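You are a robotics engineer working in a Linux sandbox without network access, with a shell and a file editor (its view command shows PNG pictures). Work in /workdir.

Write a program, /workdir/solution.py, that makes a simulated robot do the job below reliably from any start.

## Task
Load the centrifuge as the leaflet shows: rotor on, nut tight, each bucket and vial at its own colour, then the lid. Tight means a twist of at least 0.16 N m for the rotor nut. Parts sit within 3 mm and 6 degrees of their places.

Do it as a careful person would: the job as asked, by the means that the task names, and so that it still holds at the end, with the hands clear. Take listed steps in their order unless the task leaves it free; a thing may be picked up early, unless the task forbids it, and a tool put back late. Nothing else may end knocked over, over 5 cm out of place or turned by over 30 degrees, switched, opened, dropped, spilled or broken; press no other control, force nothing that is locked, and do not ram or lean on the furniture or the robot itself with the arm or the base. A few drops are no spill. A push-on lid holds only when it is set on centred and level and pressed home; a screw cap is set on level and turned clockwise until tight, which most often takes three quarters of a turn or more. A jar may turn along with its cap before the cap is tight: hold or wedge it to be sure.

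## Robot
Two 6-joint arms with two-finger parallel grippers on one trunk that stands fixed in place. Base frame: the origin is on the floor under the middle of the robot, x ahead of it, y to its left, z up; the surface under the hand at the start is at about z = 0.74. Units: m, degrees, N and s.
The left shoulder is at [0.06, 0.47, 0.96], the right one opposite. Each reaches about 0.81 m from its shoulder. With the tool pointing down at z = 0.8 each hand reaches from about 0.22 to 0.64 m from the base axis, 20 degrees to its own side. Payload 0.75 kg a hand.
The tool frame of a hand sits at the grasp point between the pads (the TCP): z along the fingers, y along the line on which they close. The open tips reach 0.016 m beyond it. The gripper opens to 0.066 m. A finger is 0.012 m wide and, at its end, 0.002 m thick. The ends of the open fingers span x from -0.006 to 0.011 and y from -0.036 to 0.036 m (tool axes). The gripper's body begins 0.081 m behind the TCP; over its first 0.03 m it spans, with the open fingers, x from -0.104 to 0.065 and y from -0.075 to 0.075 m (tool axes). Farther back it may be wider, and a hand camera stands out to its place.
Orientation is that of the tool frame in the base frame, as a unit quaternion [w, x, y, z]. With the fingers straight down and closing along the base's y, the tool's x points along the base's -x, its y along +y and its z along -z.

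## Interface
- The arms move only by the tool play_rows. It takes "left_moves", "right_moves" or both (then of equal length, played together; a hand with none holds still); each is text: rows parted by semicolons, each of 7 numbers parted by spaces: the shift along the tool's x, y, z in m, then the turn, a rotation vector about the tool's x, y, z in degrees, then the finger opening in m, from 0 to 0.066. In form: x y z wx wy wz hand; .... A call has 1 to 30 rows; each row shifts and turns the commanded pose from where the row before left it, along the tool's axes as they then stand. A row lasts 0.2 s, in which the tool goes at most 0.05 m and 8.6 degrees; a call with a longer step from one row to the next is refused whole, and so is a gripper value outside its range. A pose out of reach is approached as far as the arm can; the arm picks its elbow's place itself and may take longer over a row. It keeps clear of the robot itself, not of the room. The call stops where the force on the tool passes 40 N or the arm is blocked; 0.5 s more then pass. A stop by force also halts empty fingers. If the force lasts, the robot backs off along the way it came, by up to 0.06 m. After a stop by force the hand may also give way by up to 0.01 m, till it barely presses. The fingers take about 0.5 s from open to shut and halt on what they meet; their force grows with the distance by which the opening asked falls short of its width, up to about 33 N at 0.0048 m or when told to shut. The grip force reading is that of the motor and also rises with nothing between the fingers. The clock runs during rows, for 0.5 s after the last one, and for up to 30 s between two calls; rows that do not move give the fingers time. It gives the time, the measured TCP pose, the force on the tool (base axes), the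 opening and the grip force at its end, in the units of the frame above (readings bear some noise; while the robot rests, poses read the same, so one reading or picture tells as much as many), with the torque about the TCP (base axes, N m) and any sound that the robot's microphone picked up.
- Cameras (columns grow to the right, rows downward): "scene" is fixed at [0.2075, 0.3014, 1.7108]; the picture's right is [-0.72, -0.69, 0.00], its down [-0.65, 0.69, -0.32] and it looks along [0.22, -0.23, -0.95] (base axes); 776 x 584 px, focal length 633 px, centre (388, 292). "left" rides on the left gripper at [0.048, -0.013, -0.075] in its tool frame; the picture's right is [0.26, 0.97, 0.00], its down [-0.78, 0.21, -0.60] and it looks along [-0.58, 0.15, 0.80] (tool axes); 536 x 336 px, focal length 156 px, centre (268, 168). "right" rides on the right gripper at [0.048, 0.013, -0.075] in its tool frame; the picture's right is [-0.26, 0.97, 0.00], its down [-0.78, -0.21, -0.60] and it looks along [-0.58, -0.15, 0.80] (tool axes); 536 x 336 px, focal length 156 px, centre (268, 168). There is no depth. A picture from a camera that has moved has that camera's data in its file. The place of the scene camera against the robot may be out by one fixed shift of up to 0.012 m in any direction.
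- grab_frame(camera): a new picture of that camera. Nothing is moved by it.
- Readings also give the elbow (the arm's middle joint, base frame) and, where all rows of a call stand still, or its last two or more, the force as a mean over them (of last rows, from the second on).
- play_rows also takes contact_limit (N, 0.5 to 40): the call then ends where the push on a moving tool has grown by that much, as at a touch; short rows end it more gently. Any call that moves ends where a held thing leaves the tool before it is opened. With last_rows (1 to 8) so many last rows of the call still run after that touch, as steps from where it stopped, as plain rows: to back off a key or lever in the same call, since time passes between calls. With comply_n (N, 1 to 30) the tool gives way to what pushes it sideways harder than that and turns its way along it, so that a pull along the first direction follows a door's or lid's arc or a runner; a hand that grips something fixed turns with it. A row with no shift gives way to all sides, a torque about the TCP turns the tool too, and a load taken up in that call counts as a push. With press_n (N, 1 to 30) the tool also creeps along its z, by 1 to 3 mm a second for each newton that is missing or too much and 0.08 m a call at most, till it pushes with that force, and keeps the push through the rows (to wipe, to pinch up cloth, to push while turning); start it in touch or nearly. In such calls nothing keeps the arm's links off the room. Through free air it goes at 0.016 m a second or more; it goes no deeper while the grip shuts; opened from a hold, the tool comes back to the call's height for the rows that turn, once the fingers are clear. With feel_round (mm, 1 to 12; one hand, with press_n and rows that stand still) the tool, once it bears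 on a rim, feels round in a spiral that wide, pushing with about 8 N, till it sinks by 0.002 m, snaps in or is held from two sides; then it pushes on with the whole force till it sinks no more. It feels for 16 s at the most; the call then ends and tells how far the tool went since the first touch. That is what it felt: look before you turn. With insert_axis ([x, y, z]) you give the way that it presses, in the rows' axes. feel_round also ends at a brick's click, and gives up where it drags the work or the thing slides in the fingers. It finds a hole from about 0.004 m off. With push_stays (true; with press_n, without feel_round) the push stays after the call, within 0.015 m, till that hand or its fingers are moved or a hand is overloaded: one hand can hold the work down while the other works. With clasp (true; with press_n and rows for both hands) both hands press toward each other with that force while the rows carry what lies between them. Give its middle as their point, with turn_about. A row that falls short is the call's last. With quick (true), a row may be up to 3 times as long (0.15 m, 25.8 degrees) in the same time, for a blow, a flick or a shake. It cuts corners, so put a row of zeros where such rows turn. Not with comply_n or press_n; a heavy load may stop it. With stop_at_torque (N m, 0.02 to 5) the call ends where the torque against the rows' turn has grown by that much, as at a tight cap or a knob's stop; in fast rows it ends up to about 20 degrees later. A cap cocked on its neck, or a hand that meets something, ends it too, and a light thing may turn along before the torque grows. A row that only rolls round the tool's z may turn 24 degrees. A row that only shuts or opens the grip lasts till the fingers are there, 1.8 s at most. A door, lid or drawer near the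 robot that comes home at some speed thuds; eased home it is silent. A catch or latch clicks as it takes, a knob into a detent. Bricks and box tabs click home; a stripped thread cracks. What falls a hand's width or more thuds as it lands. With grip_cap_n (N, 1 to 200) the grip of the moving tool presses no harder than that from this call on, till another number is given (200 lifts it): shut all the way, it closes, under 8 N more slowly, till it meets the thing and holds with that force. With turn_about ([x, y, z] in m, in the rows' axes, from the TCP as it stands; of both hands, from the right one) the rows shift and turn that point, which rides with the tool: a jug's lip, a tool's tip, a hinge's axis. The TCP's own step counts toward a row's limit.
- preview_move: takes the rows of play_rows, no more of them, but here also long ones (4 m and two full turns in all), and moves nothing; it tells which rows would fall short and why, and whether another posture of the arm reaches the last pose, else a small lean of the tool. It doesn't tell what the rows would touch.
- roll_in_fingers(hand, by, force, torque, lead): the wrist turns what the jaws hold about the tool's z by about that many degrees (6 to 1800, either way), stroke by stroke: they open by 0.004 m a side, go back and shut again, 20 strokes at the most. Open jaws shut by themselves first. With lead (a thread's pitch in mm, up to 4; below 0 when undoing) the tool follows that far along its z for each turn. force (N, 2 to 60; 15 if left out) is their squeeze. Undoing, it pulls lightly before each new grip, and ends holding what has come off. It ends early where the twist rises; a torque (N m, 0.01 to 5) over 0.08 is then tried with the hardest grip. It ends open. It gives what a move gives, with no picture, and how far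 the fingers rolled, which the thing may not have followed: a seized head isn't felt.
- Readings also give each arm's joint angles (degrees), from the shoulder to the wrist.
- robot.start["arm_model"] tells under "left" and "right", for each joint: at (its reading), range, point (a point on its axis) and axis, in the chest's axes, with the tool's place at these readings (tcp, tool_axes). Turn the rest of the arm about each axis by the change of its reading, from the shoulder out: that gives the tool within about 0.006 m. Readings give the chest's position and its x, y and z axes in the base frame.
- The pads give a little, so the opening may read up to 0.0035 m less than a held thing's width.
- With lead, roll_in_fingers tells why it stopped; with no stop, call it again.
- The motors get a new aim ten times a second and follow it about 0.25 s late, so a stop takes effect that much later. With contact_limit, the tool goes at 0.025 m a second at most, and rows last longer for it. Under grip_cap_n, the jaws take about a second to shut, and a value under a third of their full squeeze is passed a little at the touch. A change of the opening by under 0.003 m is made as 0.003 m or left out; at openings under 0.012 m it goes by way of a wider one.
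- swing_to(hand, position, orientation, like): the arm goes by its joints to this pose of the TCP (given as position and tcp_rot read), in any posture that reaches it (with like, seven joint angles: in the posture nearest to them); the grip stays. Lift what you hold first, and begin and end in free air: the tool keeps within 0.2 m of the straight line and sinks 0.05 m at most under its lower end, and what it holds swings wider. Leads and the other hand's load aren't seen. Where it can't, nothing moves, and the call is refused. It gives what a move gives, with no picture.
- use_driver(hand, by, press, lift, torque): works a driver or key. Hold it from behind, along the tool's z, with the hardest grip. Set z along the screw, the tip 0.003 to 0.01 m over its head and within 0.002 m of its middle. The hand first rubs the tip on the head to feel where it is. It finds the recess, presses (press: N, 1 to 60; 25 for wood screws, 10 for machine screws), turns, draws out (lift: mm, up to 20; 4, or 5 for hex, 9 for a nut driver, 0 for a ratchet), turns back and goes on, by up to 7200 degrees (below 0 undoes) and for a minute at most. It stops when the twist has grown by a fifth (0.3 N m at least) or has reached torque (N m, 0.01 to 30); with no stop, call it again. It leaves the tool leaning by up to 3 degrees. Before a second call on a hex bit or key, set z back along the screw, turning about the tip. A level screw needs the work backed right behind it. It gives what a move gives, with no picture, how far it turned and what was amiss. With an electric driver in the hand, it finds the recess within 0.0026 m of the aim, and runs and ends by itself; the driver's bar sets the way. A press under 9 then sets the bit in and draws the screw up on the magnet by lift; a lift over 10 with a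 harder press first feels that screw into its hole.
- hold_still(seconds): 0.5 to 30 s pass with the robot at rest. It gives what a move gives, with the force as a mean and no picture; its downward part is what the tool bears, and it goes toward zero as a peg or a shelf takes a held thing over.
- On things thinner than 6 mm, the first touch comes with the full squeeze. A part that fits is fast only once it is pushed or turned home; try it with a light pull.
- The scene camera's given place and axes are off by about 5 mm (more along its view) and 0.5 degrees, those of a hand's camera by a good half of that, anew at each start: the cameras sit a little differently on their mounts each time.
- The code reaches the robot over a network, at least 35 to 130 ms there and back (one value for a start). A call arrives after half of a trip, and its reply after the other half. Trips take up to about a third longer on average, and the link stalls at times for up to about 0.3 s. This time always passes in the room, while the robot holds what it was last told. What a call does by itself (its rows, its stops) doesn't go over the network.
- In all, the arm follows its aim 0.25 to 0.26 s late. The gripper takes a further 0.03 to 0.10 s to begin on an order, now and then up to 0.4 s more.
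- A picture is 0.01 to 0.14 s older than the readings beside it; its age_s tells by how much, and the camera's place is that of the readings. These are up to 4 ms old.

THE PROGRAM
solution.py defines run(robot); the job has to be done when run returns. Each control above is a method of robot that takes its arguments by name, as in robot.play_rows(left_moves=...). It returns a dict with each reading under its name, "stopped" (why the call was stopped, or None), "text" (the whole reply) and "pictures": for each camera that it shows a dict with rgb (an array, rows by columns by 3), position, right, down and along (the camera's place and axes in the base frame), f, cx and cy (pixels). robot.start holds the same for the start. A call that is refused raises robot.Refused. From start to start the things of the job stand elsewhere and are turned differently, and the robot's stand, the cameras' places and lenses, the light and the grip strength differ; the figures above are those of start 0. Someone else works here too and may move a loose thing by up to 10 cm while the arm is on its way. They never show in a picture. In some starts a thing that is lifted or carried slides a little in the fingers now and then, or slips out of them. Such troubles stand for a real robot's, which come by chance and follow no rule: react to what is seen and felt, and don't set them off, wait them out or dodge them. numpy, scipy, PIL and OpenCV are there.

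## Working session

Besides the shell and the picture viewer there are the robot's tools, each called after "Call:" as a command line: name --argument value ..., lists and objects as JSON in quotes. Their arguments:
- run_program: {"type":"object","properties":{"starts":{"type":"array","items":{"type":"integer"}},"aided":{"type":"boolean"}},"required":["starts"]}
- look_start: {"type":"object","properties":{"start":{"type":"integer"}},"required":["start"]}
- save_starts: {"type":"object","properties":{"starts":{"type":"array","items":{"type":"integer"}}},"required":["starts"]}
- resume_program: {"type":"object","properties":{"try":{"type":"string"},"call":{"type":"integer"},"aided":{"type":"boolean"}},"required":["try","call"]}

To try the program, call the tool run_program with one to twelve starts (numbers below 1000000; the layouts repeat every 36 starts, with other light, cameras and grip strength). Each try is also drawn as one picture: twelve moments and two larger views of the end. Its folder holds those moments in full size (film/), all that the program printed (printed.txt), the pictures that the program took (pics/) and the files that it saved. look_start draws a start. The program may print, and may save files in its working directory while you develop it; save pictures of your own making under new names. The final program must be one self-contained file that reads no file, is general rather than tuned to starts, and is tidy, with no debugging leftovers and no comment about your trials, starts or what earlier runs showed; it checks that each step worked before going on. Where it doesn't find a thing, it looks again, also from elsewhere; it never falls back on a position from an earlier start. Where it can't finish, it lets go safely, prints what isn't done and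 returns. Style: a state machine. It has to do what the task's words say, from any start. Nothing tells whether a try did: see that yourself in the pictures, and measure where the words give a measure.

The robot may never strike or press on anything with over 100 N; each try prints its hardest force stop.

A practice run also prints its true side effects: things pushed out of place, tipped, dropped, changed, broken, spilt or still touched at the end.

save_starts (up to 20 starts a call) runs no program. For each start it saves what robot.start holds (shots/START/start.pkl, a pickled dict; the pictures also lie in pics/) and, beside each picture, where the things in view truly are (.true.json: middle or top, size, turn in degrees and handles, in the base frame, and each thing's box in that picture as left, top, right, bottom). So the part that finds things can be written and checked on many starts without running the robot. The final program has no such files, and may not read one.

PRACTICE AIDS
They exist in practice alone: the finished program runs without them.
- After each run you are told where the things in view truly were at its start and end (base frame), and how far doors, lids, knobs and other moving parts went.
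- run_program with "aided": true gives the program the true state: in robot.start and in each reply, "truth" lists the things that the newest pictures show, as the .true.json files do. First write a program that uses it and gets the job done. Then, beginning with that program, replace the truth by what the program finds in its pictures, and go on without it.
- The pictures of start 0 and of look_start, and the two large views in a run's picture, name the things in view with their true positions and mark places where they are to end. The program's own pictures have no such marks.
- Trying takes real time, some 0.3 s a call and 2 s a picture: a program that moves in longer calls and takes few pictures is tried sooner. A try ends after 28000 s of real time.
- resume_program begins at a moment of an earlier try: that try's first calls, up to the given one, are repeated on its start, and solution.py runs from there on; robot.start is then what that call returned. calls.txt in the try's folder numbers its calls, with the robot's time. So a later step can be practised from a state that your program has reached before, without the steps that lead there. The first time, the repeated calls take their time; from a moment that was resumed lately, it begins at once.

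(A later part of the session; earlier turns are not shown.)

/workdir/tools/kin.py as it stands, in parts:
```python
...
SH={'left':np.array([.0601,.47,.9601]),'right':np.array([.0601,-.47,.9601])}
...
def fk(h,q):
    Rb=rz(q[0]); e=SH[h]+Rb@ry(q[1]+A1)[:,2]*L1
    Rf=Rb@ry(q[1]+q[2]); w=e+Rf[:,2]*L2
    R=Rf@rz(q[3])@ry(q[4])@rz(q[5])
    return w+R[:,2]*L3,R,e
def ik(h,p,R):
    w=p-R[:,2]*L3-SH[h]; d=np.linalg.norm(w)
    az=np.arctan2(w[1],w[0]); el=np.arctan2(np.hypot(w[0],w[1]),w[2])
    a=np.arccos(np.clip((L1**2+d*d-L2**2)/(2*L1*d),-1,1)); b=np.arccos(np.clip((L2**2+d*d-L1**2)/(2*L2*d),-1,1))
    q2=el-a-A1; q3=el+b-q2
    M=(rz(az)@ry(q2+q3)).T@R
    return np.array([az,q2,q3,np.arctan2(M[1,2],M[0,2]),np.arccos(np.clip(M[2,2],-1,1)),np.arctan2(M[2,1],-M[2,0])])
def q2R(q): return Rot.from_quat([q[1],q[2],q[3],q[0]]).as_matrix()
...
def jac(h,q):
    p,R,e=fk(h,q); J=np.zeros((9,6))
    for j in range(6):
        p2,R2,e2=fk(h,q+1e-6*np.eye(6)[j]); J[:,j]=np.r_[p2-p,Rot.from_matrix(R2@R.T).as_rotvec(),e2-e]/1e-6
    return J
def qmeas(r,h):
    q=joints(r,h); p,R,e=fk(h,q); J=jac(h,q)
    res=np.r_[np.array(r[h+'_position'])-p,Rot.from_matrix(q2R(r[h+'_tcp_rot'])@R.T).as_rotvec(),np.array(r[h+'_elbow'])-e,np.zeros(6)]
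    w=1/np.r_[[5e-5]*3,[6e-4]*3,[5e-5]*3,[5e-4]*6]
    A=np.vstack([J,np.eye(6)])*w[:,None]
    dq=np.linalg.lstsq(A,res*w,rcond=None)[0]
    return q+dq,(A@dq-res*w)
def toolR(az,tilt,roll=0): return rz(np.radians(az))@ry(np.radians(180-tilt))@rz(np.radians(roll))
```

Call:
run_program --starts '[0,10]' --aided true

```text
start 0: the program ran to its end; ended at 238 s after 328 calls; force stops 0; side effects: none; picture: runs/004_start0/film.png
truly, at the start (base frame, m): white centrifuge middle [0.484, 0.048, 0.814], turned -91.0 degrees; rotor middle [0.553, -0.174, 0.762], turned -74.0 degrees; red bucket middle [0.43, -0.111, 0.773], turned 89.0 degrees; red vial middle [0.402, 0.197, 0.78], turned 89.0 degrees; red bucket middle [0.368, -0.208, 0.773], turned 36.0 degrees; red vial middle [0.319, 0.174, 0.78], turned 133.0 degrees; blue bucket middle [0.429, -0.176, 0.773], turned 89.0 degrees; blue vial middle [0.273, 0.209, 0.748], turned 112.0 degrees; blue bucket middle [0.325, -0.066, 0.773], turned 125.0 degrees; blue vial middle [0.402, 0.249, 0.78], turned 89.0 degrees; centrifuge lid middle [0.58, 0.287, 0.778], turned -66.0 degrees; rotor nut middle [0.347, 0.304, 0.758], turned -148.0 degrees; green kit board middle [0.462, 0.049, 0.758], turned -91.0 degrees; green lead middle [0.589, 0.445, 0.743]; sample label middle [0.536, -0.335, 0.815], turned -90.0 degrees; label feeder middle [0.571, -0.335, 0.777], turned -90.0 degrees
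truly, at the end (base frame, m): white centrifuge middle [0.484, 0.048, 0.814], turned -91.0 degrees; rotor middle [0.553, -0.174, 0.762], turned -74.0 degrees; red bucket middle [0.43, -0.111, 0.773], turned 89.0 degrees; red vial middle [0.402, 0.197, 0.78], turned 89.0 degrees; red bucket middle [0.368, -0.208, 0.773], turned 36.0 degrees; red vial middle [0.319, 0.174, 0.78], turned 133.0 degrees; blue bucket middle [0.429, -0.176, 0.773], turned 89.0 degrees; blue vial middle [0.273, 0.209, 0.748], turned 112.0 degrees; blue bucket middle [0.325, -0.066, 0.773], turned 125.0 degrees; blue vial middle [0.402, 0.249, 0.78], turned 89.0 degrees; centrifuge lid middle [0.58, 0.287, 0.778], turned -66.0 degrees; rotor nut middle [0.347, 0.304, 0.758], turned -148.0 degrees; brown mailer left front ear middle [0.318, -0.505, 0.741], turned to -0.0 degrees (shut 90.0, open 0.0); brown mailer left inner wall middle [0.415, -0.431, 0.741], turned to 0.0 degrees (shut 90.0, open 0.0); brown mailer left wall top middle [0.415, -0.465, 0.741], turned to 0.0 degrees (shut 90.0, open 0.0); brown mailer left outer wall middle [0.415, -0.5, 0.741], turned to 0.0 degrees (shut 90.0, open 0.0)
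truly, parts that move: brown mailer left front ear turns from 90 (shut) to 0 (open) degrees: -0 at the start, -0 to -0 on the way, -0 at the end; brown mailer left wall top turns from 90 (shut) to 0 (open) degrees: 0 at the start, 0 to 0 on the way, 0 at the end; brown mailer left inner wall turns from 90 (shut) to 0 (open) degrees: 0 at the start, 0 to 0 on the way, 0 at the end; brown mailer left outer wall turns from 90 (shut) to 0 (open) degrees: 0 at the start, 0 to 0 on the way, 0 at the end

start 10: the program ran to its end; ended at 246 s after 328 calls; force stops 0; side effects: none; picture: runs/004_start10/film.png
truly, at the start (base frame, m): white centrifuge middle [0.522, -0.006, 0.814], turned -89.0 degrees; rotor middle [0.599, -0.229, 0.762], turned -105.0 degrees; red bucket middle [0.472, -0.166, 0.773], turned 91.0 degrees; red vial middle [0.432, 0.118, 0.78], turned 111.0 degrees; red bucket middle [0.394, -0.288, 0.773], turned -57.0 degrees; red vial middle [0.385, 0.14, 0.78], turned 91.0 degrees; blue bucket middle [0.447, -0.283, 0.773], turned 21.0 degrees; blue vial middle [0.326, 0.203, 0.77], turned 71.0 degrees; blue bucket middle [0.38, -0.193, 0.773], turned 147.0 degrees; blue vial middle [0.442, 0.237, 0.78], turned 110.0 degrees; centrifuge lid middle [0.569, 0.244, 0.778], turned 170.0 degrees; rotor nut middle [0.321, 0.285, 0.748], turned 174.0 degrees; green kit board middle [0.5, -0.006, 0.758], turned -89.0 degrees; green lead middle [0.639, 0.395, 0.743]; sample label middle [0.586, -0.385, 0.815], turned -90.0 degrees
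truly, at the end (base frame, m): white centrifuge middle [0.522, -0.006, 0.814], turned -89.0 degrees; rotor middle [0.599, -0.229, 0.762], turned -105.0 degrees; red bucket middle [0.472, -0.166, 0.773], turned 91.0 degrees; red vial middle [0.432, 0.118, 0.78], turned 111.0 degrees; red bucket middle [0.394, -0.288, 0.773], turned -57.0 degrees; red vial middle [0.385, 0.14, 0.78], turned 91.0 degrees; blue bucket middle [0.447, -0.283, 0.773], turned 21.0 degrees; blue vial middle [0.326, 0.203, 0.77], turned 71.0 degrees; blue bucket middle [0.38, -0.193, 0.773], turned 147.0 degrees; blue vial middle [0.442, 0.237, 0.78], turned 110.0 degrees; centrifuge lid middle [0.569, 0.244, 0.778], turned 170.0 degrees; rotor nut middle [0.321, 0.285, 0.748], turned 174.0 degrees; brown mailer left front ear middle [0.368, -0.555, 0.741], turned to -0.0 degrees (shut 90.0, open 0.0); brown mailer left inner wall middle [0.465, -0.481, 0.741], turned to 0.0 degrees (shut 90.0, open 0.0); brown mailer left wall top middle [0.465, -0.515, 0.741], turned to 0.0 degrees (shut 90.0, open 0.0); brown mailer left outer wall middle [0.465, -0.55, 0.741], turned to 0.0 degrees (shut 90.0, open 0.0)
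truly, parts that move: brown mailer left front ear turns from 90 (shut) to 0 (open) degrees: -0 at the start, -0 to -0 on the way, -0 at the end; brown mailer left inner wall turns from 90 (shut) to 0 (open) degrees: 0 at the start, 0 to 0 on the way, 0 at the end; brown mailer left wall top turns from 90 (shut) to 0 (open) degrees: 0 at the start, 0 to 0 on the way, 0 at the end; brown mailer left outer wall turns from 90 (shut) to 0 (open) degrees: 0 at the start, 0 to 0 on the way, 0 at the end
```

```bash
cd /workdir; ls -la --time-style=full-iso runs/004_start0 runs/004_start10 | grep -E "solution|log"; python3 - <<'E'
import sys; sys.path.insert(0,'tools')
from geo import *; from kin import *
np.set_printoptions(precision=2,suppress=True,linewidth=200)
for s in (0,10):
  L=pickle.load(open(f'runs/004_start{s}/log.pkl','rb'))
  for i0 in ((2,66,131,195) if s==0 else (66,195)):
    h=L[i0]['h']; q0=ik(h,L[i0]['p'],L[i0]['R']); print(s,h,np.degrees(q0))
    E=[]
    for l in L[i0:i0+64]:
        qc=ik(h,l['p'],l['R']); qm=qmeas(l['r'],h)[0]; E.append(np.degrees(np.r_[qc-q0,qm-qc]))
    E=np.array(E)
    for j in range(6): print(' j',j,'step',E[1+9*j,j].round(1),'err',E[1+9*j:10+9*j,6+j])
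    if i0==66: print(E[55:,6:])
E
```

```text
-rw-r--r-- 1 agent agent 37283274 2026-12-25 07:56:18.110319812 +0000 log.pkl
-rw-r--r-- 1 agent agent     3679 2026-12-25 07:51:01.783745745 +0000 solution.py
-rw-r--r-- 1 agent agent 37283588 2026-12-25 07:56:23.634320014 +0000 log.pkl
-rw-r--r-- 1 agent agent     3679 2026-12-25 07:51:01.690958451 +0000 solution.py
0 left [-44.04  43.6   43.73  -0.    92.68   0.  ]
 j 0 step 2.0 err [-0.01  0.18  0.15  0.15  0.13  0.15  0.14  0.09  0.02]
 j 1 step 2.0 err [0.45 0.95 1.45 1.94 2.42 2.01 2.08 2.27 0.37]
 j 2 step 2.5 err [-1.07 -0.68 -0.79 -0.47 -1.01 -0.94 -1.05 -1.43 -2.12]
 j 3 step 6.0 err [0.02 0.58 0.44 0.54 0.58 0.51 0.55 0.5  0.01]
 j 4 step 6.0 err [0.51 1.39 1.83 1.04 1.08 1.41 1.07 1.3  1.12]
 j 5 step 12.0 err [-0.09  0.19  0.39  0.39  0.19  0.3  -0.    0.39 -0.1 ]
0 left [-44.04  33.14  69.43  -0.    47.43   0.  ]
 j 0 step 2.0 err [0.07 0.2  0.29 0.1  0.03 0.09 0.07 0.04 0.11]
 j 1 step 2.0 err [-0.3   0.51  1.01  1.5   1.71  1.89  1.71  1.62 -0.13]
 j 2 step 2.5 err [-1.   -0.36 -0.09 -0.12 -0.4   0.07 -0.49 -0.12 -1.02]
 j 3 step 6.0 err [-0.11  0.47  0.25  0.45  0.33  0.49  0.36  0.65  0.07]
 j 4 step 6.0 err [0.15 1.07 1.12 0.76 1.27 0.86 1.04 1.07 0.49]
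 j 5 step 12.0 err [-0.81 -0.01  0.19  0.04  0.39  0.67 -0.    0.19 -0.73]
[[-0.34 -0.03 -0.7   0.83  0.21 -0.14]
 [-0.28  1.35 -0.9   0.38  0.98 -0.41]
 [ 0.08  0.4  -0.04  0.56  0.39  0.17]
 [-0.14  0.08 -0.03  0.01  0.34  0.04]
 [ 0.13  0.12 -0.79 -0.    0.55  0.61]
 [-0.21  0.94 -0.96  0.59  0.97 -0.34]
 [-0.05  0.13  0.28  0.31  0.14 -0.08]
 [-0.04  0.44 -0.33  0.31  0.13  0.52]
 [-0.04  0.44 -0.31  0.25  0.13  0.53]]
0 right [49.89 43.6  43.73  0.   92.68 -0.  ]
 j 0 step 2.0 err [ 0.09  0.12  0.12  0.1   0.11  0.05  0.13 -0.01  0.06]
 j 1 step 2.0 err [ 0.04  0.54  1.04  1.55  1.75  2.02  1.61  1.93 -0.08]
 j 2 step 2.5 err [-0.96 -0.42 -0.26 -0.68 -0.84 -0.82 -0.41 -0.19 -1.29]
 j 3 step 6.0 err [-0.38  0.19  0.39  0.3   0.21  0.41  0.11  0.35 -0.3 ]
 j 4 step 6.0 err [0.24 0.96 1.23 0.85 1.24 0.79 0.66 1.48 0.39]
 j 5 step 12.0 err [-0.27  0.42  0.26  0.35  0.22  0.21  0.06  0.22 -0.17]
0 right [49.89 50.7  37.48  0.   61.82  0.  ]
 j 0 step 2.0 err [0.23 0.03 0.08 0.21 0.1  0.01 0.13 0.04 0.2 ]
 j 1 step 2.0 err [0.37 0.9  1.43 1.94 2.44 2.59 2.38 1.86 0.59]
 j 2 step 2.5 err [-2.22 -1.74 -1.85 -2.41 -1.88 -1.83 -1.8  -1.95 -1.86]
 j 3 step 6.0 err [-0.37  0.36  0.2   0.21  0.41  0.34  0.58  0.5  -0.3 ]
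 j 4 step 6.0 err [0.64 1.17 0.67 0.9  1.18 0.97 1.66 1.35 0.71]
 j 5 step 12.0 err [-0.38  0.47  0.14  0.04  0.25  0.32  0.54  0.61 -0.1 ]
10 left [-45.1   50.7   37.48   0.    61.82   0.  ]
 j 0 step 2.0 err [0.06 0.08 0.16 0.21 0.25 0.2  0.2  0.03 0.1 ]
 j 1 step 2.0 err [-0.18  0.72  1.22  1.71  2.11  2.46  2.36  2.14  0.38]
 j 2 step 2.5 err [-1.59 -1.82 -1.9  -1.9  -1.55 -2.92 -1.88 -2.53 -2.45]
 j 3 step 6.0 err [-0.42  0.28  0.58  0.51  0.5   0.28  0.42  0.59 -0.45]
 j 4 step 6.0 err [0.45 1.21 1.15 1.59 1.73 1.4  1.38 1.48 0.77]
 j 5 step 12.0 err [-0.13  0.28  0.48  0.5   0.18  0.42  0.51  0.27 -0.21]
[[-0.23  0.58 -0.43  0.52  0.09  0.06]
 [-0.13  1.91 -1.11  0.22  1.32 -0.35]
 [ 0.05  0.8  -0.83  0.35  0.94  0.26]
 [-0.    0.43 -1.17 -0.55  0.75  0.17]
 [ 0.07  0.65 -0.49 -0.03  0.57  0.06]
 [-0.09  1.48 -0.48  0.47  0.76 -0.15]
 [ 0.02  0.48 -0.94  0.2   0.81 -0.16]
 [ 0.08  0.82 -1.75  0.24  1.37  0.42]
 [ 0.08  0.83 -1.41  0.12  1.31  0.31]]
10 right [44.37 48.19 42.23 -0.   59.58 -0.  ]
 j 0 step 2.0 err [0.09 0.16 0.03 0.16 0.07 0.21 0.1  0.01 0.07]
 j 1 step 2.0 err [-0.03  0.47  0.98  1.47  1.97  2.07  2.21  2.1   0.13]
 j 2 step 2.5 err [-1.18 -1.08 -1.13 -1.28 -0.96 -0.78 -0.79 -2.   -1.02]
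 j 3 step 6.0 err [-0.13  0.42  0.49  0.4   0.48  0.39  0.48  0.36 -0.28]
 j 4 step 6.0 err [-0.01  0.98  0.8   0.95  1.08  1.07  1.02  1.58  0.31]
 j 5 step 12.0 err [-0.34  0.16  0.23  0.23  0.15  0.24  0.19 -0.15 -0.47]
```

```bash
cd /workdir; python3 - <<'E'
import sys; sys.path.insert(0,'tools')
from geo import *; from kin import *
np.set_printoptions(precision=2,suppress=True,linewidth=200)
for s,i0 in ((10,66),):
    L=pickle.load(open(f'runs/004_start{s}/log.pkl','rb'))
    h=L[i0]['h']; q0=ik(h,L[i0]['p'],L[i0]['R']); print(s,h,np.degrees(q0))
    t0=L[i0-1]['r']['time']
    for l in L[i0:i0+64]:
        r=l['r']
        qc=ik(h,l['p'],l['R']); qm=qmeas(r,h)[0]
        tau=jac(h,qm)[:6].T@np.r_[r[h+'_ft_force'],r[h+'_ft_torque']]
        print('%.1f'%(r['time']-t0),np.degrees(qc-q0).round(1),np.degrees(qm-qc),tau,((r[h+'_position']-l['p'])*1000).round(1)); t0=r['time']
    print(r['text'])
E
```

```text
10 left [-45.1   50.7   37.48   0.    61.82   0.  ]
1.6 [0. 0. 0. 0. 0. 0.] [-0.11  0.34 -1.26  0.2   1.75  0.04] [0.15 1.1  2.4  0.12 2.26 0.06] [-2.   0.9  1.8]
0.8 [ 2.  0.  0. -0. -0.  0.] [ 0.06  0.35 -1.25  0.26  1.09  0.06] [ 0.42 -1.34 -0.22  0.1   0.57  0.02] [1.2 1.2 2.7]
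0.8 [ 1.5  0.   0.  -0.  -0.  -0. ] [ 0.08  0.41 -0.84  0.18  0.78 -0.14] [ 0.44  0.68  1.73  0.14  1.51 -0.01] [ 0.9  1.3 -0.2]
0.8 [ 1.  0.  0.  0. -0.  0.] [ 0.16  0.38 -0.89  0.17  0.74 -0.15] [-0.3  -1.27 -1.37  0.02 -0.8   0.05] [1.8 1.7 0.5]
0.9 [ 0.5  0.   0.  -0.  -0.  -0. ] [ 0.21  0.52 -0.53  0.11  0.31 -0.13] [ 0.32 -1.14 -1.77  0.15 -1.33  0.07] [ 2.1  1.9 -2.8]
0.8 [ 0.  0.  0.  0. -0.  0.] [ 0.25  0.48 -0.46 -0.    0.3  -0.03] [ 0.49  0.01 -0.3   0.2  -0.4   0.06] [ 2.   2.1 -2.9]
0.7 [-0.5  0.   0.   0.  -0.   0. ] [ 0.2   0.48 -0.45  0.06  0.31 -0.06] [-0.06  0.09 -0.15  0.02 -0.31  0.03] [ 1.8  1.9 -3. ]
0.8 [-1.  0.  0. -0. -0. -0.] [ 0.2   0.52 -0.54  0.06  0.33 -0.04] [-0.04  0.57  0.57  0.02  0.26  0.03] [ 1.9  1.7 -2.7]
0.8 [-2.  0.  0.  0. -0. -0.] [ 0.03  0.56  0.11  0.01  0.05 -0.06] [ 0.11 -1.71 -3.32  0.01 -2.73 -0.02] [-0.2  1.  -7.4]
0.8 [ 0.  0.  0.  0. -0.  0.] [ 0.1   0.54  0.18 -0.02  0.09 -0.05] [-0.3   0.7   0.17 -0.15 -0.23 -0.02] [-0.2  1.7 -7.6]
0.8 [ 0.  2.  0.  0. -0. -0.] [ 0.1  -0.18 -0.59  0.09  0.85 -0.03] [ 0.31  1.48  3.5   0.09  3.14 -0.01] [0.5 1.5 4.7]
0.8 [ 0.   1.5  0.   0.  -0.  -0. ] [ 0.09  0.72 -1.95  0.11  1.68 -0.02] [-0.15  1.8   3.47  0.01  2.98  0.03] [1.  0.9 2.2]
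0.8 [ 0.  1.  0.  0. -0. -0.] [ 0.09  1.22 -2.06  0.1   1.54 -0.06] [ 0.21 -0.15 -0.52  0.02 -0.51 -0.03] [ 1.4  0.6 -2.6]
0.8 [ 0.   0.5  0.  -0.  -0.  -0. ] [ 0.09  1.71 -1.99  0.12  1.68 -0.06] [0.27 1.81 1.22 0.05 0.33 0.04] [ 0.7  1.3 -9. ]
0.7 [ 0.  0.  0.  0. -0.  0.] [ 0.08  2.11 -1.55  0.09  1.12 -0.02] [-0.63 -1.39 -4.7  -0.06 -4.57  0.06] [  0.8   0.9 -15.8]
0.8 [ 0.  -0.5  0.  -0.  -0.   0. ] [ 0.1   2.46 -1.43  0.06  1.28 -0.05] [-0.11  2.95  0.92  0.1  -0.64  0.07] [  0.2   1.7 -20.9]
0.8 [ 0. -1.  0. -0. -0.  0.] [ 0.1   2.36 -1.65  0.09  1.53 -0.04] [0.07 3.39 1.92 0.02 0.27 0.01] [  0.5   1.6 -18.8]
0.7 [-0. -2.  0. -0. -0. -0.] [ 0.1   2.14 -1.79  0.07  1.42 -0.03] [ 0.36 -1.33 -4.41  0.05 -4.27 -0.02] [  1.1   0.8 -15.1]
0.9 [ 0.  0.  0.  0. -0.  0.] [ 0.09  0.38 -1.78  0.19  1.47 -0.06] [ 0.42  0.57  2.33  0.01  2.4  -0.04] [1.3 1.1 5.4]
0.7 [ 0.   0.   2.5 -0.  -0.  -0. ] [ 0.09  0.6  -1.59  0.15  0.95 -0.04] [-0.43 -2.01 -2.29 -0.04 -1.49  0.07] [ 2.1 -0.2  2.4]
0.9 [ 0.  -0.   1.9  0.  -0.  -0. ] [ 0.11  0.55 -1.82  0.17  1.59 -0.04] [-0.23  1.79  3.96  0.03  3.42  0.05] [1.4 1.1 3.6]
0.8 [ 0.   0.   1.3  0.   0.  -0. ] [ 0.08  0.72 -1.9   0.2   1.66 -0.03] [ 0.18  0.38  2.07  0.01  2.27 -0.01] [1.1 1.1 2. ]
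0.8 [ 0.  -0.   0.6 -0.  -0.  -0. ] [ 0.08  0.75 -1.9   0.2   1.62 -0.05] [-0.16  1.4   3.72 -0.08  3.51  0.01] [1.2 1.  1.7]
0.8 [ 0.  0.  0.  0. -0.  0.] [ 0.09  0.75 -1.55  0.19  1.65 -0.03] [ 0.24  1.84  3.44 -0.01  3.02 -0.03] [ 0.5  1.9 -0.9]
0.8 [ 0.   0.  -0.6  0.  -0.   0. ] [ 0.08  1.17 -2.92  0.21  2.22 -0.04] [ 0.76 -1.01 -0.85  0.17 -0.36 -0.02] [1.8 0.5 2.7]
0.8 [ 0.   0.  -1.2 -0.  -0.   0. ] [ 0.08  1.15 -1.88  0.2   1.67 -0.04] [-0.4   0.59  1.06 -0.12  1.    0.01] [ 0.9  1.4 -3.4]
0.8 [ 0.   0.  -2.5 -0.  -0.   0. ] [ 0.09  1.01 -2.53  0.11  1.86  0.  ] [0.35 2.49 4.2  0.17 3.62 0.03] [1.5 0.5 2.5]
0.8 [ 0.  0.  0.  0. -0.  0.] [ 0.07  1.36 -2.45  0.09  1.46 -0.01] [ 0.34 -2.23 -2.65  0.09 -1.86 -0.01] [ 2.1 -0.5 -1.4]
1.0 [ 0.  0.  0.  6. -0.  0.] [ 0.08  1.34 -1.98 -0.42  1.67  0.08] [ 0.11  1.53  2.19 -0.14  1.74 -0.05] [-0.2  0.  -4.9]
0.8 [ 0.   0.   0.   4.5 -0.  -0. ] [ 0.08  1.36 -1.51  0.28  1.18  0.08] [-0.03  1.56  1.44  0.04  0.73  0.03] [ 1.5  1.3 -7.4]
0.8 [ 0.  0.  0.  3. -0. -0.] [ 0.04  1.41 -0.97  0.58  0.8  -0.03] [-0.01 -0.29 -2.71  0.13 -2.9   0.03] [  1.6   1.9 -11. ]
0.7 [ 0.   0.   0.   1.5 -0.   0. ] [ 0.07  1.34 -1.32  0.51  1.11 -0.12] [ 0.42  0.95  0.02  0.22 -0.46  0.04] [ 1.6  1.9 -8.5]
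0.9 [ 0.  0.  0.  0. -0.  0.] [ 0.03  1.42 -1.22  0.5   0.94 -0.17] [-0.18 -0.39 -2.46  0.06 -2.53  0.07] [ 1.3  1.5 -9.7]
0.8 [ 0.   0.   0.  -1.5 -0.   0. ] [ 0.07  1.36 -1.13  0.28  0.98  0.19] [0.29 3.39 2.69 0.23 1.17 0.04] [ 0.8  1.5 -9.8]
0.8 [ 0.  0.  0. -3. -0.  0.] [ 0.07  1.38 -1.18  0.42  0.97  0.21] [ 0.13  1.22  0.27  0.11 -0.33  0.02] [ 1.4  1.6 -9.6]
0.7 [ 0.  0.  0. -6. -0.  0.] [ 0.07  1.37 -1.65  0.59  1.24  0.17] [0.3  1.12 1.19 0.26 0.78 0.08] [ 1.9  1.4 -6.9]
1.1 [ 0.  0.  0.  0. -0.  0.] [ 0.07  1.36 -1.76 -0.45  1.27  0.19] [-0.29 -1.69 -3.15 -0.19 -2.63 -0.07] [-0.1 -0.7 -5.8]
0.8 [ 0.  0.  0.  0.  6. -0.] [ 0.08  1.37 -0.65 -0.17  0.45  0.18] [-0.01  1.69  0.41 -0.14 -0.57 -0.04] [  0.    0.5 -11.8]
0.9 [-0.   0.   0.   0.   4.5 -0. ] [ 0.08  1.37 -1.25 -0.03  1.21  0.19] [ 0.48 -1.4  -3.13  0.17 -2.79  0.01] [-0.1  1.2 -9.1]
0.7 [ 0.  0.  0.  0.  3. -0.] [ 0.08  1.36 -1.19 -0.01  1.15  0.2 ] [-0.27 -1.9  -4.03 -0.03 -3.54  0.01] [ 0.   1.2 -9.4]
0.8 [0.  0.  0.  0.  1.5 0. ] [ 0.09  1.19 -1.51 -0.05  1.59  0.18] [-0.39  2.39  3.02 -0.04  2.1   0.04] [-0.1  1.4 -6.1]
0.8 [ 0.  0.  0.  0. -0.  0.] [ 0.08  1.2  -1.49 -0.03  1.73  0.18] [0.33 2.14 2.76 0.12 2.09 0.01] [-0.5  1.7 -6.6]
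0.7 [ 0.   0.   0.   0.  -1.5  0. ] [ 0.1   1.35 -1.74 -0.01  1.4   0.16] [-0.5  -0.98 -2.76 -0.11 -2.58  0.02] [ 0.8  0.8 -6.1]
0.8 [-0.  0.  0.  0. -3. -0.] [ 0.08  1.22 -1.51  0.01  1.38  0.16] [-0.27  0.68 -0.1  -0.03 -0.39  0.01] [ 0.5  0.9 -6.4]
0.8 [ 0.  0.  0.  0. -6.  0.] [ 0.09  1.36 -1.48 -0.05  1.48  0.15] [ 0.26 -0.9  -2.93 -0.02 -2.74 -0.05] [ 0.1  1.1 -8.5]
1.1 [ 0.  0.  0.  0. -0.  0.] [ 0.09  1.2  -0.95 -0.01  0.77  0.19] [-0.33  1.71  1.4  -0.24  0.59 -0.07] [ 0.6  0.8 -8.8]
1.4 [ 0.  0.  0.  0. -0. 12.] [ 0.08  1.19 -1.57  0.19  1.38 -0.13] [-0.34 -1.78 -2.95 -0.01 -2.35  0.01] [ 0.9  1.3 -5.5]
0.8 [ 0.  0.  0.  0. -0.  9.] [ 0.09  1.22 -0.73  0.07  0.85  0.28] [ 0.04 -0.35 -1.69  0.06 -1.7   0.03] [  0.2   1.6 -10.7]
0.8 [ 0.  0.  0.  0. -0.  6.] [ 0.08  1.2  -0.69  0.09  0.77  0.48] [-0.21  1.09  0.53 -0.11  0.01 -0.01] [  0.3   1.5 -10.6]
0.7 [ 0.  0.  0.  0. -0.  3.] [ 0.07  1.19 -0.93  0.09  1.08  0.5 ] [ 0.14 -0.41 -1.67  0.02 -1.6  -0.01] [-0.1  1.7 -9.3]
0.8 [ 0.  0.  0.  0. -0.  0.] [ 0.08  1.19 -1.06  0.08  1.13  0.18] [ 0.22 -0.26 -1.81  0.03 -1.85 -0.04] [ 0.1  1.5 -8.5]
0.8 [ 0.  0.  0.  0. -0. -3.] [ 0.08  1.2  -0.29  0.1   0.51  0.42] [ 0.47 -1.48 -4.12  0.09 -3.77 -0.02] [ -0.1   1.8 -13. ]
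0.7 [ 0.  0.  0.  0. -0. -6.] [ 0.08  1.18 -0.29  0.07  0.63  0.51] [0.82 2.34 1.38 0.23 0.24 0.03] [ -0.4   2.1 -12.9]
0.8 [  0.   0.   0.   0.  -0. -12.] [ 0.07  1.18 -0.02 -0.    0.28  0.27] [ 0.13  1.38  0.01  0.09 -0.78  0.04] [ -0.5   1.6 -14.2]
1.2 [ 0.  0.  0.  0. -0.  0.] [ 0.09  1.17 -0.91  0.08  0.83 -0.21] [-0.25 -1.36 -3.23  0.04 -2.85  0.06] [ 0.5  1.3 -8.8]
0.8 [ 0.6  0.6  0.3 -2.5  2.2 -3. ] [-0.23  0.58 -0.43  0.52  0.09  0.06] [-0.54 -1.62 -2.95 -0.09 -2.61  0.02] [-0.4 -1.2 -4. ]
0.9 [ 0.9 -0.8  0.9 -0.1 -3.7 -1.9] [-0.13  1.91 -1.11  0.22  1.32 -0.35] [ 0.28  1.14 -1.28 -0.04 -1.91 -0.03] [ -1.6   0.6 -17.2]
1.0 [ 0.1  0.2 -1.  -3.3  0.6 -2.8] [ 0.05  0.8  -0.83  0.35  0.94  0.26] [-0.14  0.91  1.05  0.12  0.66  0.08] [ 0.5  1.8 -5.4]
0.8 [ 0.2  0.5 -1.6  0.8  3.7 -1.8] [-0.    0.43 -1.17 -0.55  0.75  0.17] [-0.14 -0.6  -0.52 -0.14 -0.35 -0.09] [-0.7 -1.8  1.7]
1.0 [-0.8  0.5  0.3  2.7 -1.  -8.9] [ 0.07  0.65 -0.49 -0.03  0.57  0.06] [-0.08 -1.04 -2.62 -0.12 -2.33 -0.05] [ 0.2  1.1 -5.2]
0.8 [-0.1 -0.3  0.8  0.6 -4.9 -7.2] [-0.09  1.48 -0.48  0.47  0.76 -0.15] [ 0.44 -0.42 -3.15  0.19 -3.16  0.04] [ -0.9   1.3 -15.6]
1.1 [ 0.9  0.5 -0.6 -0.   1.3  2.8] [ 0.02  0.48 -0.94  0.2   0.81 -0.16] [0.04 2.48 3.86 0.06 3.05 0.01] [ 0.6  0.8 -0.4]
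1.1 [  0.9   0.2  -0.1  -0.8   3.2 -13.5] [ 0.08  0.82 -1.75  0.24  1.37  0.42] [-0.64 -0.94 -1.09 -0.08 -0.75  0.04] [1.4 0.9 0.3]
2.9 [  0.9   0.2  -0.1  -0.8   3.2 -13.5] [ 0.08  0.83 -1.41  0.12  1.31  0.31] [ 0.18 -2.36 -2.89  0.11 -1.97  0.01] [ 0.5  1.2 -2. ]
time: 120.1
left_position: [0.5322, 0.0088, 0.9313]
left_tcp_rot: [0.195, 0.259, 0.939, -0.113]
left_ft_force: [7.8, -7.3, 3.5]
left_mean force: [7.93, -7.75, 2.72]
left_ft_torque: [0.24, 0.13, 0.03]
left_opening: 0.066
left_finger_force: 0.1
left_joint angles: [44.2, 51.8, 0.0, 35.9, 0.6, 66.2, 13.2]
left_elbow: [0.2559, 0.2802, 1.099]
right_position: [0.2981, -0.4507, 1.0482]
right_tcp_rot: [0.0, 0.002, 1.0, 0.008]
right_ft_force: [0.8, -0.1, -0.4]
right_mean force: [0.17, 0.25, 0.05]
right_ft_torque: [-0.01, -0.01, -0.03]
right_opening: 0.066
right_finger_force: 0.0
right_joint angles: [3.9, -22.7, 0.0, 115.0, 0.9, 87.7, 4.0]
right_elbow: [-0.0009, -0.4741, 1.26]
left joints allow a turn about the tool's z of: [180.0, -160.0]
chest position: [0.0, -0.0001, 0.9602]
chest axes: [[1.0, 0.0, 0.0], [0.0, 1.0, 0.0], [0.0, 0.0, 1.0]]
```

```bash
cd /workdir; cat > tools/exp_head.py <<'E'
import pickle
np.set_printoptions(precision=2,suppress=True,linewidth=200)
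class X:
    def __init__(s,robot):
        s.robot=robot; st=robot.start; s.log=[]; s.last=st
        s.cmd={h:(np.array(st[h+'_position']),q2R(st[h+'_tcp_rot'])) for h in SH}; s.g={h:.066 for h in SH}
    def go(s,h,p1,R1,extra=0,vs=0.03,ws=6,g=None,n=1,**k):
        p0,R0=s.cmd[h]; p1=np.array(p1)
        if g is not None: s.g[h]=g
        rv=Rot.from_matrix(R0.T@R1).as_rotvec()
        n=int(max(n,np.ceil(np.linalg.norm(p1-p0)/vs),np.ceil(np.degrees(np.linalg.norm(rv))/ws)))
        out=[];R=R0
        for i in range(n):
            out.append('%.6f %.6f %.6f %.5f %.5f %.5f %.4f'%(*(R.T@(p1-p0)/n),*np.degrees(rv/n),s.g[h]))
            R=R@Rot.from_rotvec(rv/n).as_matrix()
        out+=['0 0 0 0 0 0 %.4f'%s.g[h]]*extra
        r=s.robot.play_rows(**{h+'_moves':'; '.join(out)},**k); s.cmd[h]=(p1,R1)
        s.last=r; s.log.append(dict(h=h,p=p1,R=R1,r=r)); return r
    def show(s,h,tag='',r=None):
        r=r or s.last; p,R=s.cmd[h]
        print(tag,'%.1f'%r['time'],np.degrees(qmeas(r,h)[0]-ik(h,p,R)),((r[h+'_position']-p)*1000).round(1),r[h+'_ft_force'],r[h+'_ft_torque'],r[h+'_opening'],r['stopped'] or '')
    def snap(s,h):
        pic=s.robot.grab_frame(camera=h)['pictures'][h]; s.log[-1].setdefault('pics',{})[h]=pic; return pic
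E
cat tools/kin.py tools/exp_head.py > solution.py; cat >> solution.py <<'E'
def run(robot):
    x=X(robot); h='left'
    x.go('right',[0.3,-0.45,1.05],toolR(0,0))
    for q in ([-45,50.7,37.5,0,61.8,0],[-45,33,69,0,47,0]):
        q=np.radians(q); p,R,_=fk(h,q)
        x.go(h,p+[0,0,.02],R); x.go(h,p,R); x.show(h,'moved')
        a=[x.snap(h)['position'] for i in range(16)]; print((np.array(a)-a[0]).T*1000)
        for i in range(4): x.show(h,'hold',robot.hold_still(seconds=.5))
        for i in range(6): x.go(h,p,R); x.show(h,'zero')
        for i in range(8): x.go(h,p+[0,0,.002*(i+1)],R); x.show(h,'up')
        for i in range(8): x.go(h,p+[0,0,.014-.002*i],R,extra=3); x.show(h,'down')
        u=np.array([.707,-.707,0])
        for i in range(6): x.go(h,p-u*.001*(i+1),R,extra=3); x.show(h,'in')
        for i in range(6): x.go(h,p-u*(.005-.001*i),R,extra=3); x.show(h,'out')
E
```

```text
(no output)
```

Call:
run_program --starts '[10]'

```text
start 10: the program ran to its end; ended at 95 s after 113 calls; force stops 0; side effects: none; picture: runs/005_start10/film.png
truly, at the start (base frame, m): white centrifuge middle [0.522, -0.006, 0.814], turned -89.0 degrees; rotor middle [0.599, -0.229, 0.762], turned -105.0 degrees; red bucket middle [0.472, -0.166, 0.773], turned 91.0 degrees; red vial middle [0.432, 0.118, 0.78], turned 111.0 degrees; red bucket middle [0.394, -0.288, 0.773], turned -57.0 degrees; red vial middle [0.385, 0.14, 0.78], turned 91.0 degrees; blue bucket middle [0.447, -0.283, 0.773], turned 21.0 degrees; blue vial middle [0.326, 0.203, 0.77], turned 71.0 degrees; blue bucket middle [0.38, -0.193, 0.773], turned 147.0 degrees; blue vial middle [0.442, 0.237, 0.78], turned 110.0 degrees; centrifuge lid middle [0.569, 0.244, 0.778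], turned 170.0 degrees; rotor nut middle [0.321, 0.285, 0.748], turned 174.0 degrees; green kit board middle [0.5, -0.006, 0.758], turned -89.0 degrees; green lead middle [0.639, 0.395, 0.743]; sample label middle [0.586, -0.385, 0.815], turned -90.0 degrees
truly, at the end (base frame, m): white centrifuge middle [0.522, -0.006, 0.814], turned -89.0 degrees; rotor middle [0.599, -0.229, 0.762], turned -105.0 degrees; red bucket middle [0.472, -0.166, 0.773], turned 91.0 degrees; red vial middle [0.432, 0.118, 0.78], turned 111.0 degrees; red bucket middle [0.394, -0.288, 0.773], turned -57.0 degrees; red vial middle [0.385, 0.14, 0.78], turned 91.0 degrees; blue bucket middle [0.447, -0.283, 0.773], turned 21.0 degrees; blue vial middle [0.326, 0.203, 0.77], turned 71.0 degrees; blue bucket middle [0.38, -0.193, 0.773], turned 147.0 degrees; blue vial middle [0.442, 0.237, 0.78], turned 110.0 degrees; centrifuge lid middle [0.569, 0.244, 0.778], turned 170.0 degrees; rotor nut middle [0.321, 0.285, 0.748], turned 174.0 degrees; green kit board middle [0.5, -0.006, 0.758], turned -89.0 degrees; brown mailer left front ear middle [0.368, -0.555, 0.741], turned to -0.0 degrees (shut 90.0, open 0.0); brown mailer left inner wall middle [0.465, -0.481, 0.741], turned to 0.0 degrees (shut 90.0, open 0.0); brown mailer left wall top middle [0.465, -0.515, 0.741], turned to 0.0 degrees (shut 90.0, open 0.0)
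truly, parts that move: brown mailer left front ear turns from 90 (shut) to 0 (open) degrees: -0 at the start, -0 to -0 on the way, -0 at the end; brown mailer left inner wall turns from 90 (shut) to 0 (open) degrees: 0 at the start, 0 to 0 on the way, 0 at the end; brown mailer left wall top turns from 90 (shut) to 0 (open) degrees: 0 at the start, 0 to 0 on the way, 0 at the end
01] 0.066 
up 66.0 [-0.    0.51  0.39  0.1  -0.13 -0.1 ] [-0.8  1.2 -7.9] [-4.5, 4.7, -3.4] [-0.14, -0.21, 0.01] 0.066 
up 66.8 [-0.01  0.58  0.21  0.1   0.03 -0.1 ] [-0.7  1.  -7.6] [-4.8, 4.3, -3.6] [-0.16, -0.19, 0.01] 0.066 
up 67.7 [ 0.    0.65  0.21  0.11  0.14 -0.12] [-0.8  1.3 -8.5] [-3.7, 4.0, -3.4] [-0.21, -0.19, 0.02] 0.066 
down 69.0 [ 0.01  0.56 -0.34  0.09  0.63 -0.1 ] [-0.4  0.9 -4.6] [0.8, -2.0, -0.1] [0.14, 0.19, -0.01] 0.066 
down 70.4 [ 0.    0.48 -0.62  0.1   0.91 -0.1 ] [-0.2  0.7 -2.4] [2.0, -1.0, 0.1] [0.14, 0.22, 0.02] 0.066 
down 71.8 [ 0.    0.42 -0.66  0.11  0.62 -0.12] [ 0.6 -0.1 -0.9] [5.9, -4.6, 2.8] [0.21, 0.18, -0.01] 0.066 
down 73.1 [-0.01  0.32 -0.69  0.11  0.63 -0.12] [ 0.5 -0.2  0.4] [3.6, -5.1, 2.7] [0.13, 0.18, 0.02] 0.066 
down 74.5 [ 0.    0.25 -0.84  0.1   0.72 -0.13] [ 0.8 -0.4  2. ] [3.4, -3.4, 3.4] [0.21, 0.2, 0.08] 0.066 
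down 75.9 [ 0.01  0.18 -0.48  0.09  0.49 -0.13] [0.4 0.1 0.5] [3.7, -3.9, 2.6] [0.17, 0.23, 0.02] 0.066 
down 77.2 [ 0.01  0.09 -0.57  0.1   0.51 -0.13] [ 0.7 -0.2  2.1] [3.5, -3.4, 3.4] [0.14, 0.24, 0.01] 0.066 
down 78.6 [ 0.01  0.   -0.75  0.09  0.65 -0.11] [ 0.9 -0.4  4. ] [1.7, -1.8, 3.4] [0.12, 0.25, 0.0] 0.066 
in 80.0 [-0.01  0.22 -0.72  0.08  0.59 -0.13] [ 0.8 -0.7  1.6] [4.4, -3.4, 2.3] [0.13, 0.21, 0.0] 0.066 
in 81.3 [-0.01  0.45 -0.77  0.09  0.63 -0.13] [ 0.9 -0.7 -0.6] [3.7, -4.8, 2.0] [0.15, 0.21, 0.02] 0.066 
in 82.7 [-0.01  0.66 -0.47  0.09  0.46 -0.14] [ 0.3 -0.2 -4.5] [7.1, -6.7, 1.4] [0.1, 0.2, -0.02] 0.066 
in 84.1 [-0.01  0.86 -0.46  0.11  0.44 -0.11] [ 0.3 -0.1 -6.7] [8.2, -8.0, 0.9] [0.15, 0.21, 0.02] 0.066 
in 85.4 [ 0.01  1.07 -0.45  0.09  0.41 -0.12] [ 0.4  0.1 -8.9] [8.9, -9.0, 1.4] [0.18, 0.23, -0.03] 0.066 
in 86.8 [-0.01  1.27 -0.58  0.09  0.56 -0.12] [  0.2  -0.1 -10.4] [9.8, -9.6, -1.3] [0.12, 0.19, -0.01] 0.066 
out 88.2 [-0.01  1.04 -0.21  0.06  0.38 -0.12] [ -0.6   0.6 -10.1] [4.6, -4.3, -1.2] [0.05, 0.12, 0.01] 0.066 
out 89.5 [ 0.    0.81  0.14  0.07  0.26 -0.12] [-1.2  1.5 -9.9] [0.7, -1.5, -1.3] [0.05, 0.08, 0.0] 0.066 
out 90.9 [-0.01  0.6   0.28  0.09  0.09 -0.12] [-1.2  1.4 -8.3] [-3.8, 3.8, -3.2] [-0.12, -0.12, -0.02] 0.066 
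out 92.3 [-0.    0.36  0.31  0.1   0.13 -0.11] [-1.3  1.6 -6. ] [-4.9, 4.3, -3.6] [-0.19, -0.18, -0.02] 0.066 
out 93.6 [-0.01  0.14  0.21  0.08  0.2  -0.13] [-1.2  1.4 -3.1] [-7.2, 6.9, -1.9] [-0.12, -0.18, -0.02] 0.066 
out 95.0 [-0.02 -0.06  0.13  0.08  0.23 -0.13] [-1.1  1.1 -0.5] [-8.6, 8.0, -1.3] [-0.24, -0.14, 0.0] 0.066
```

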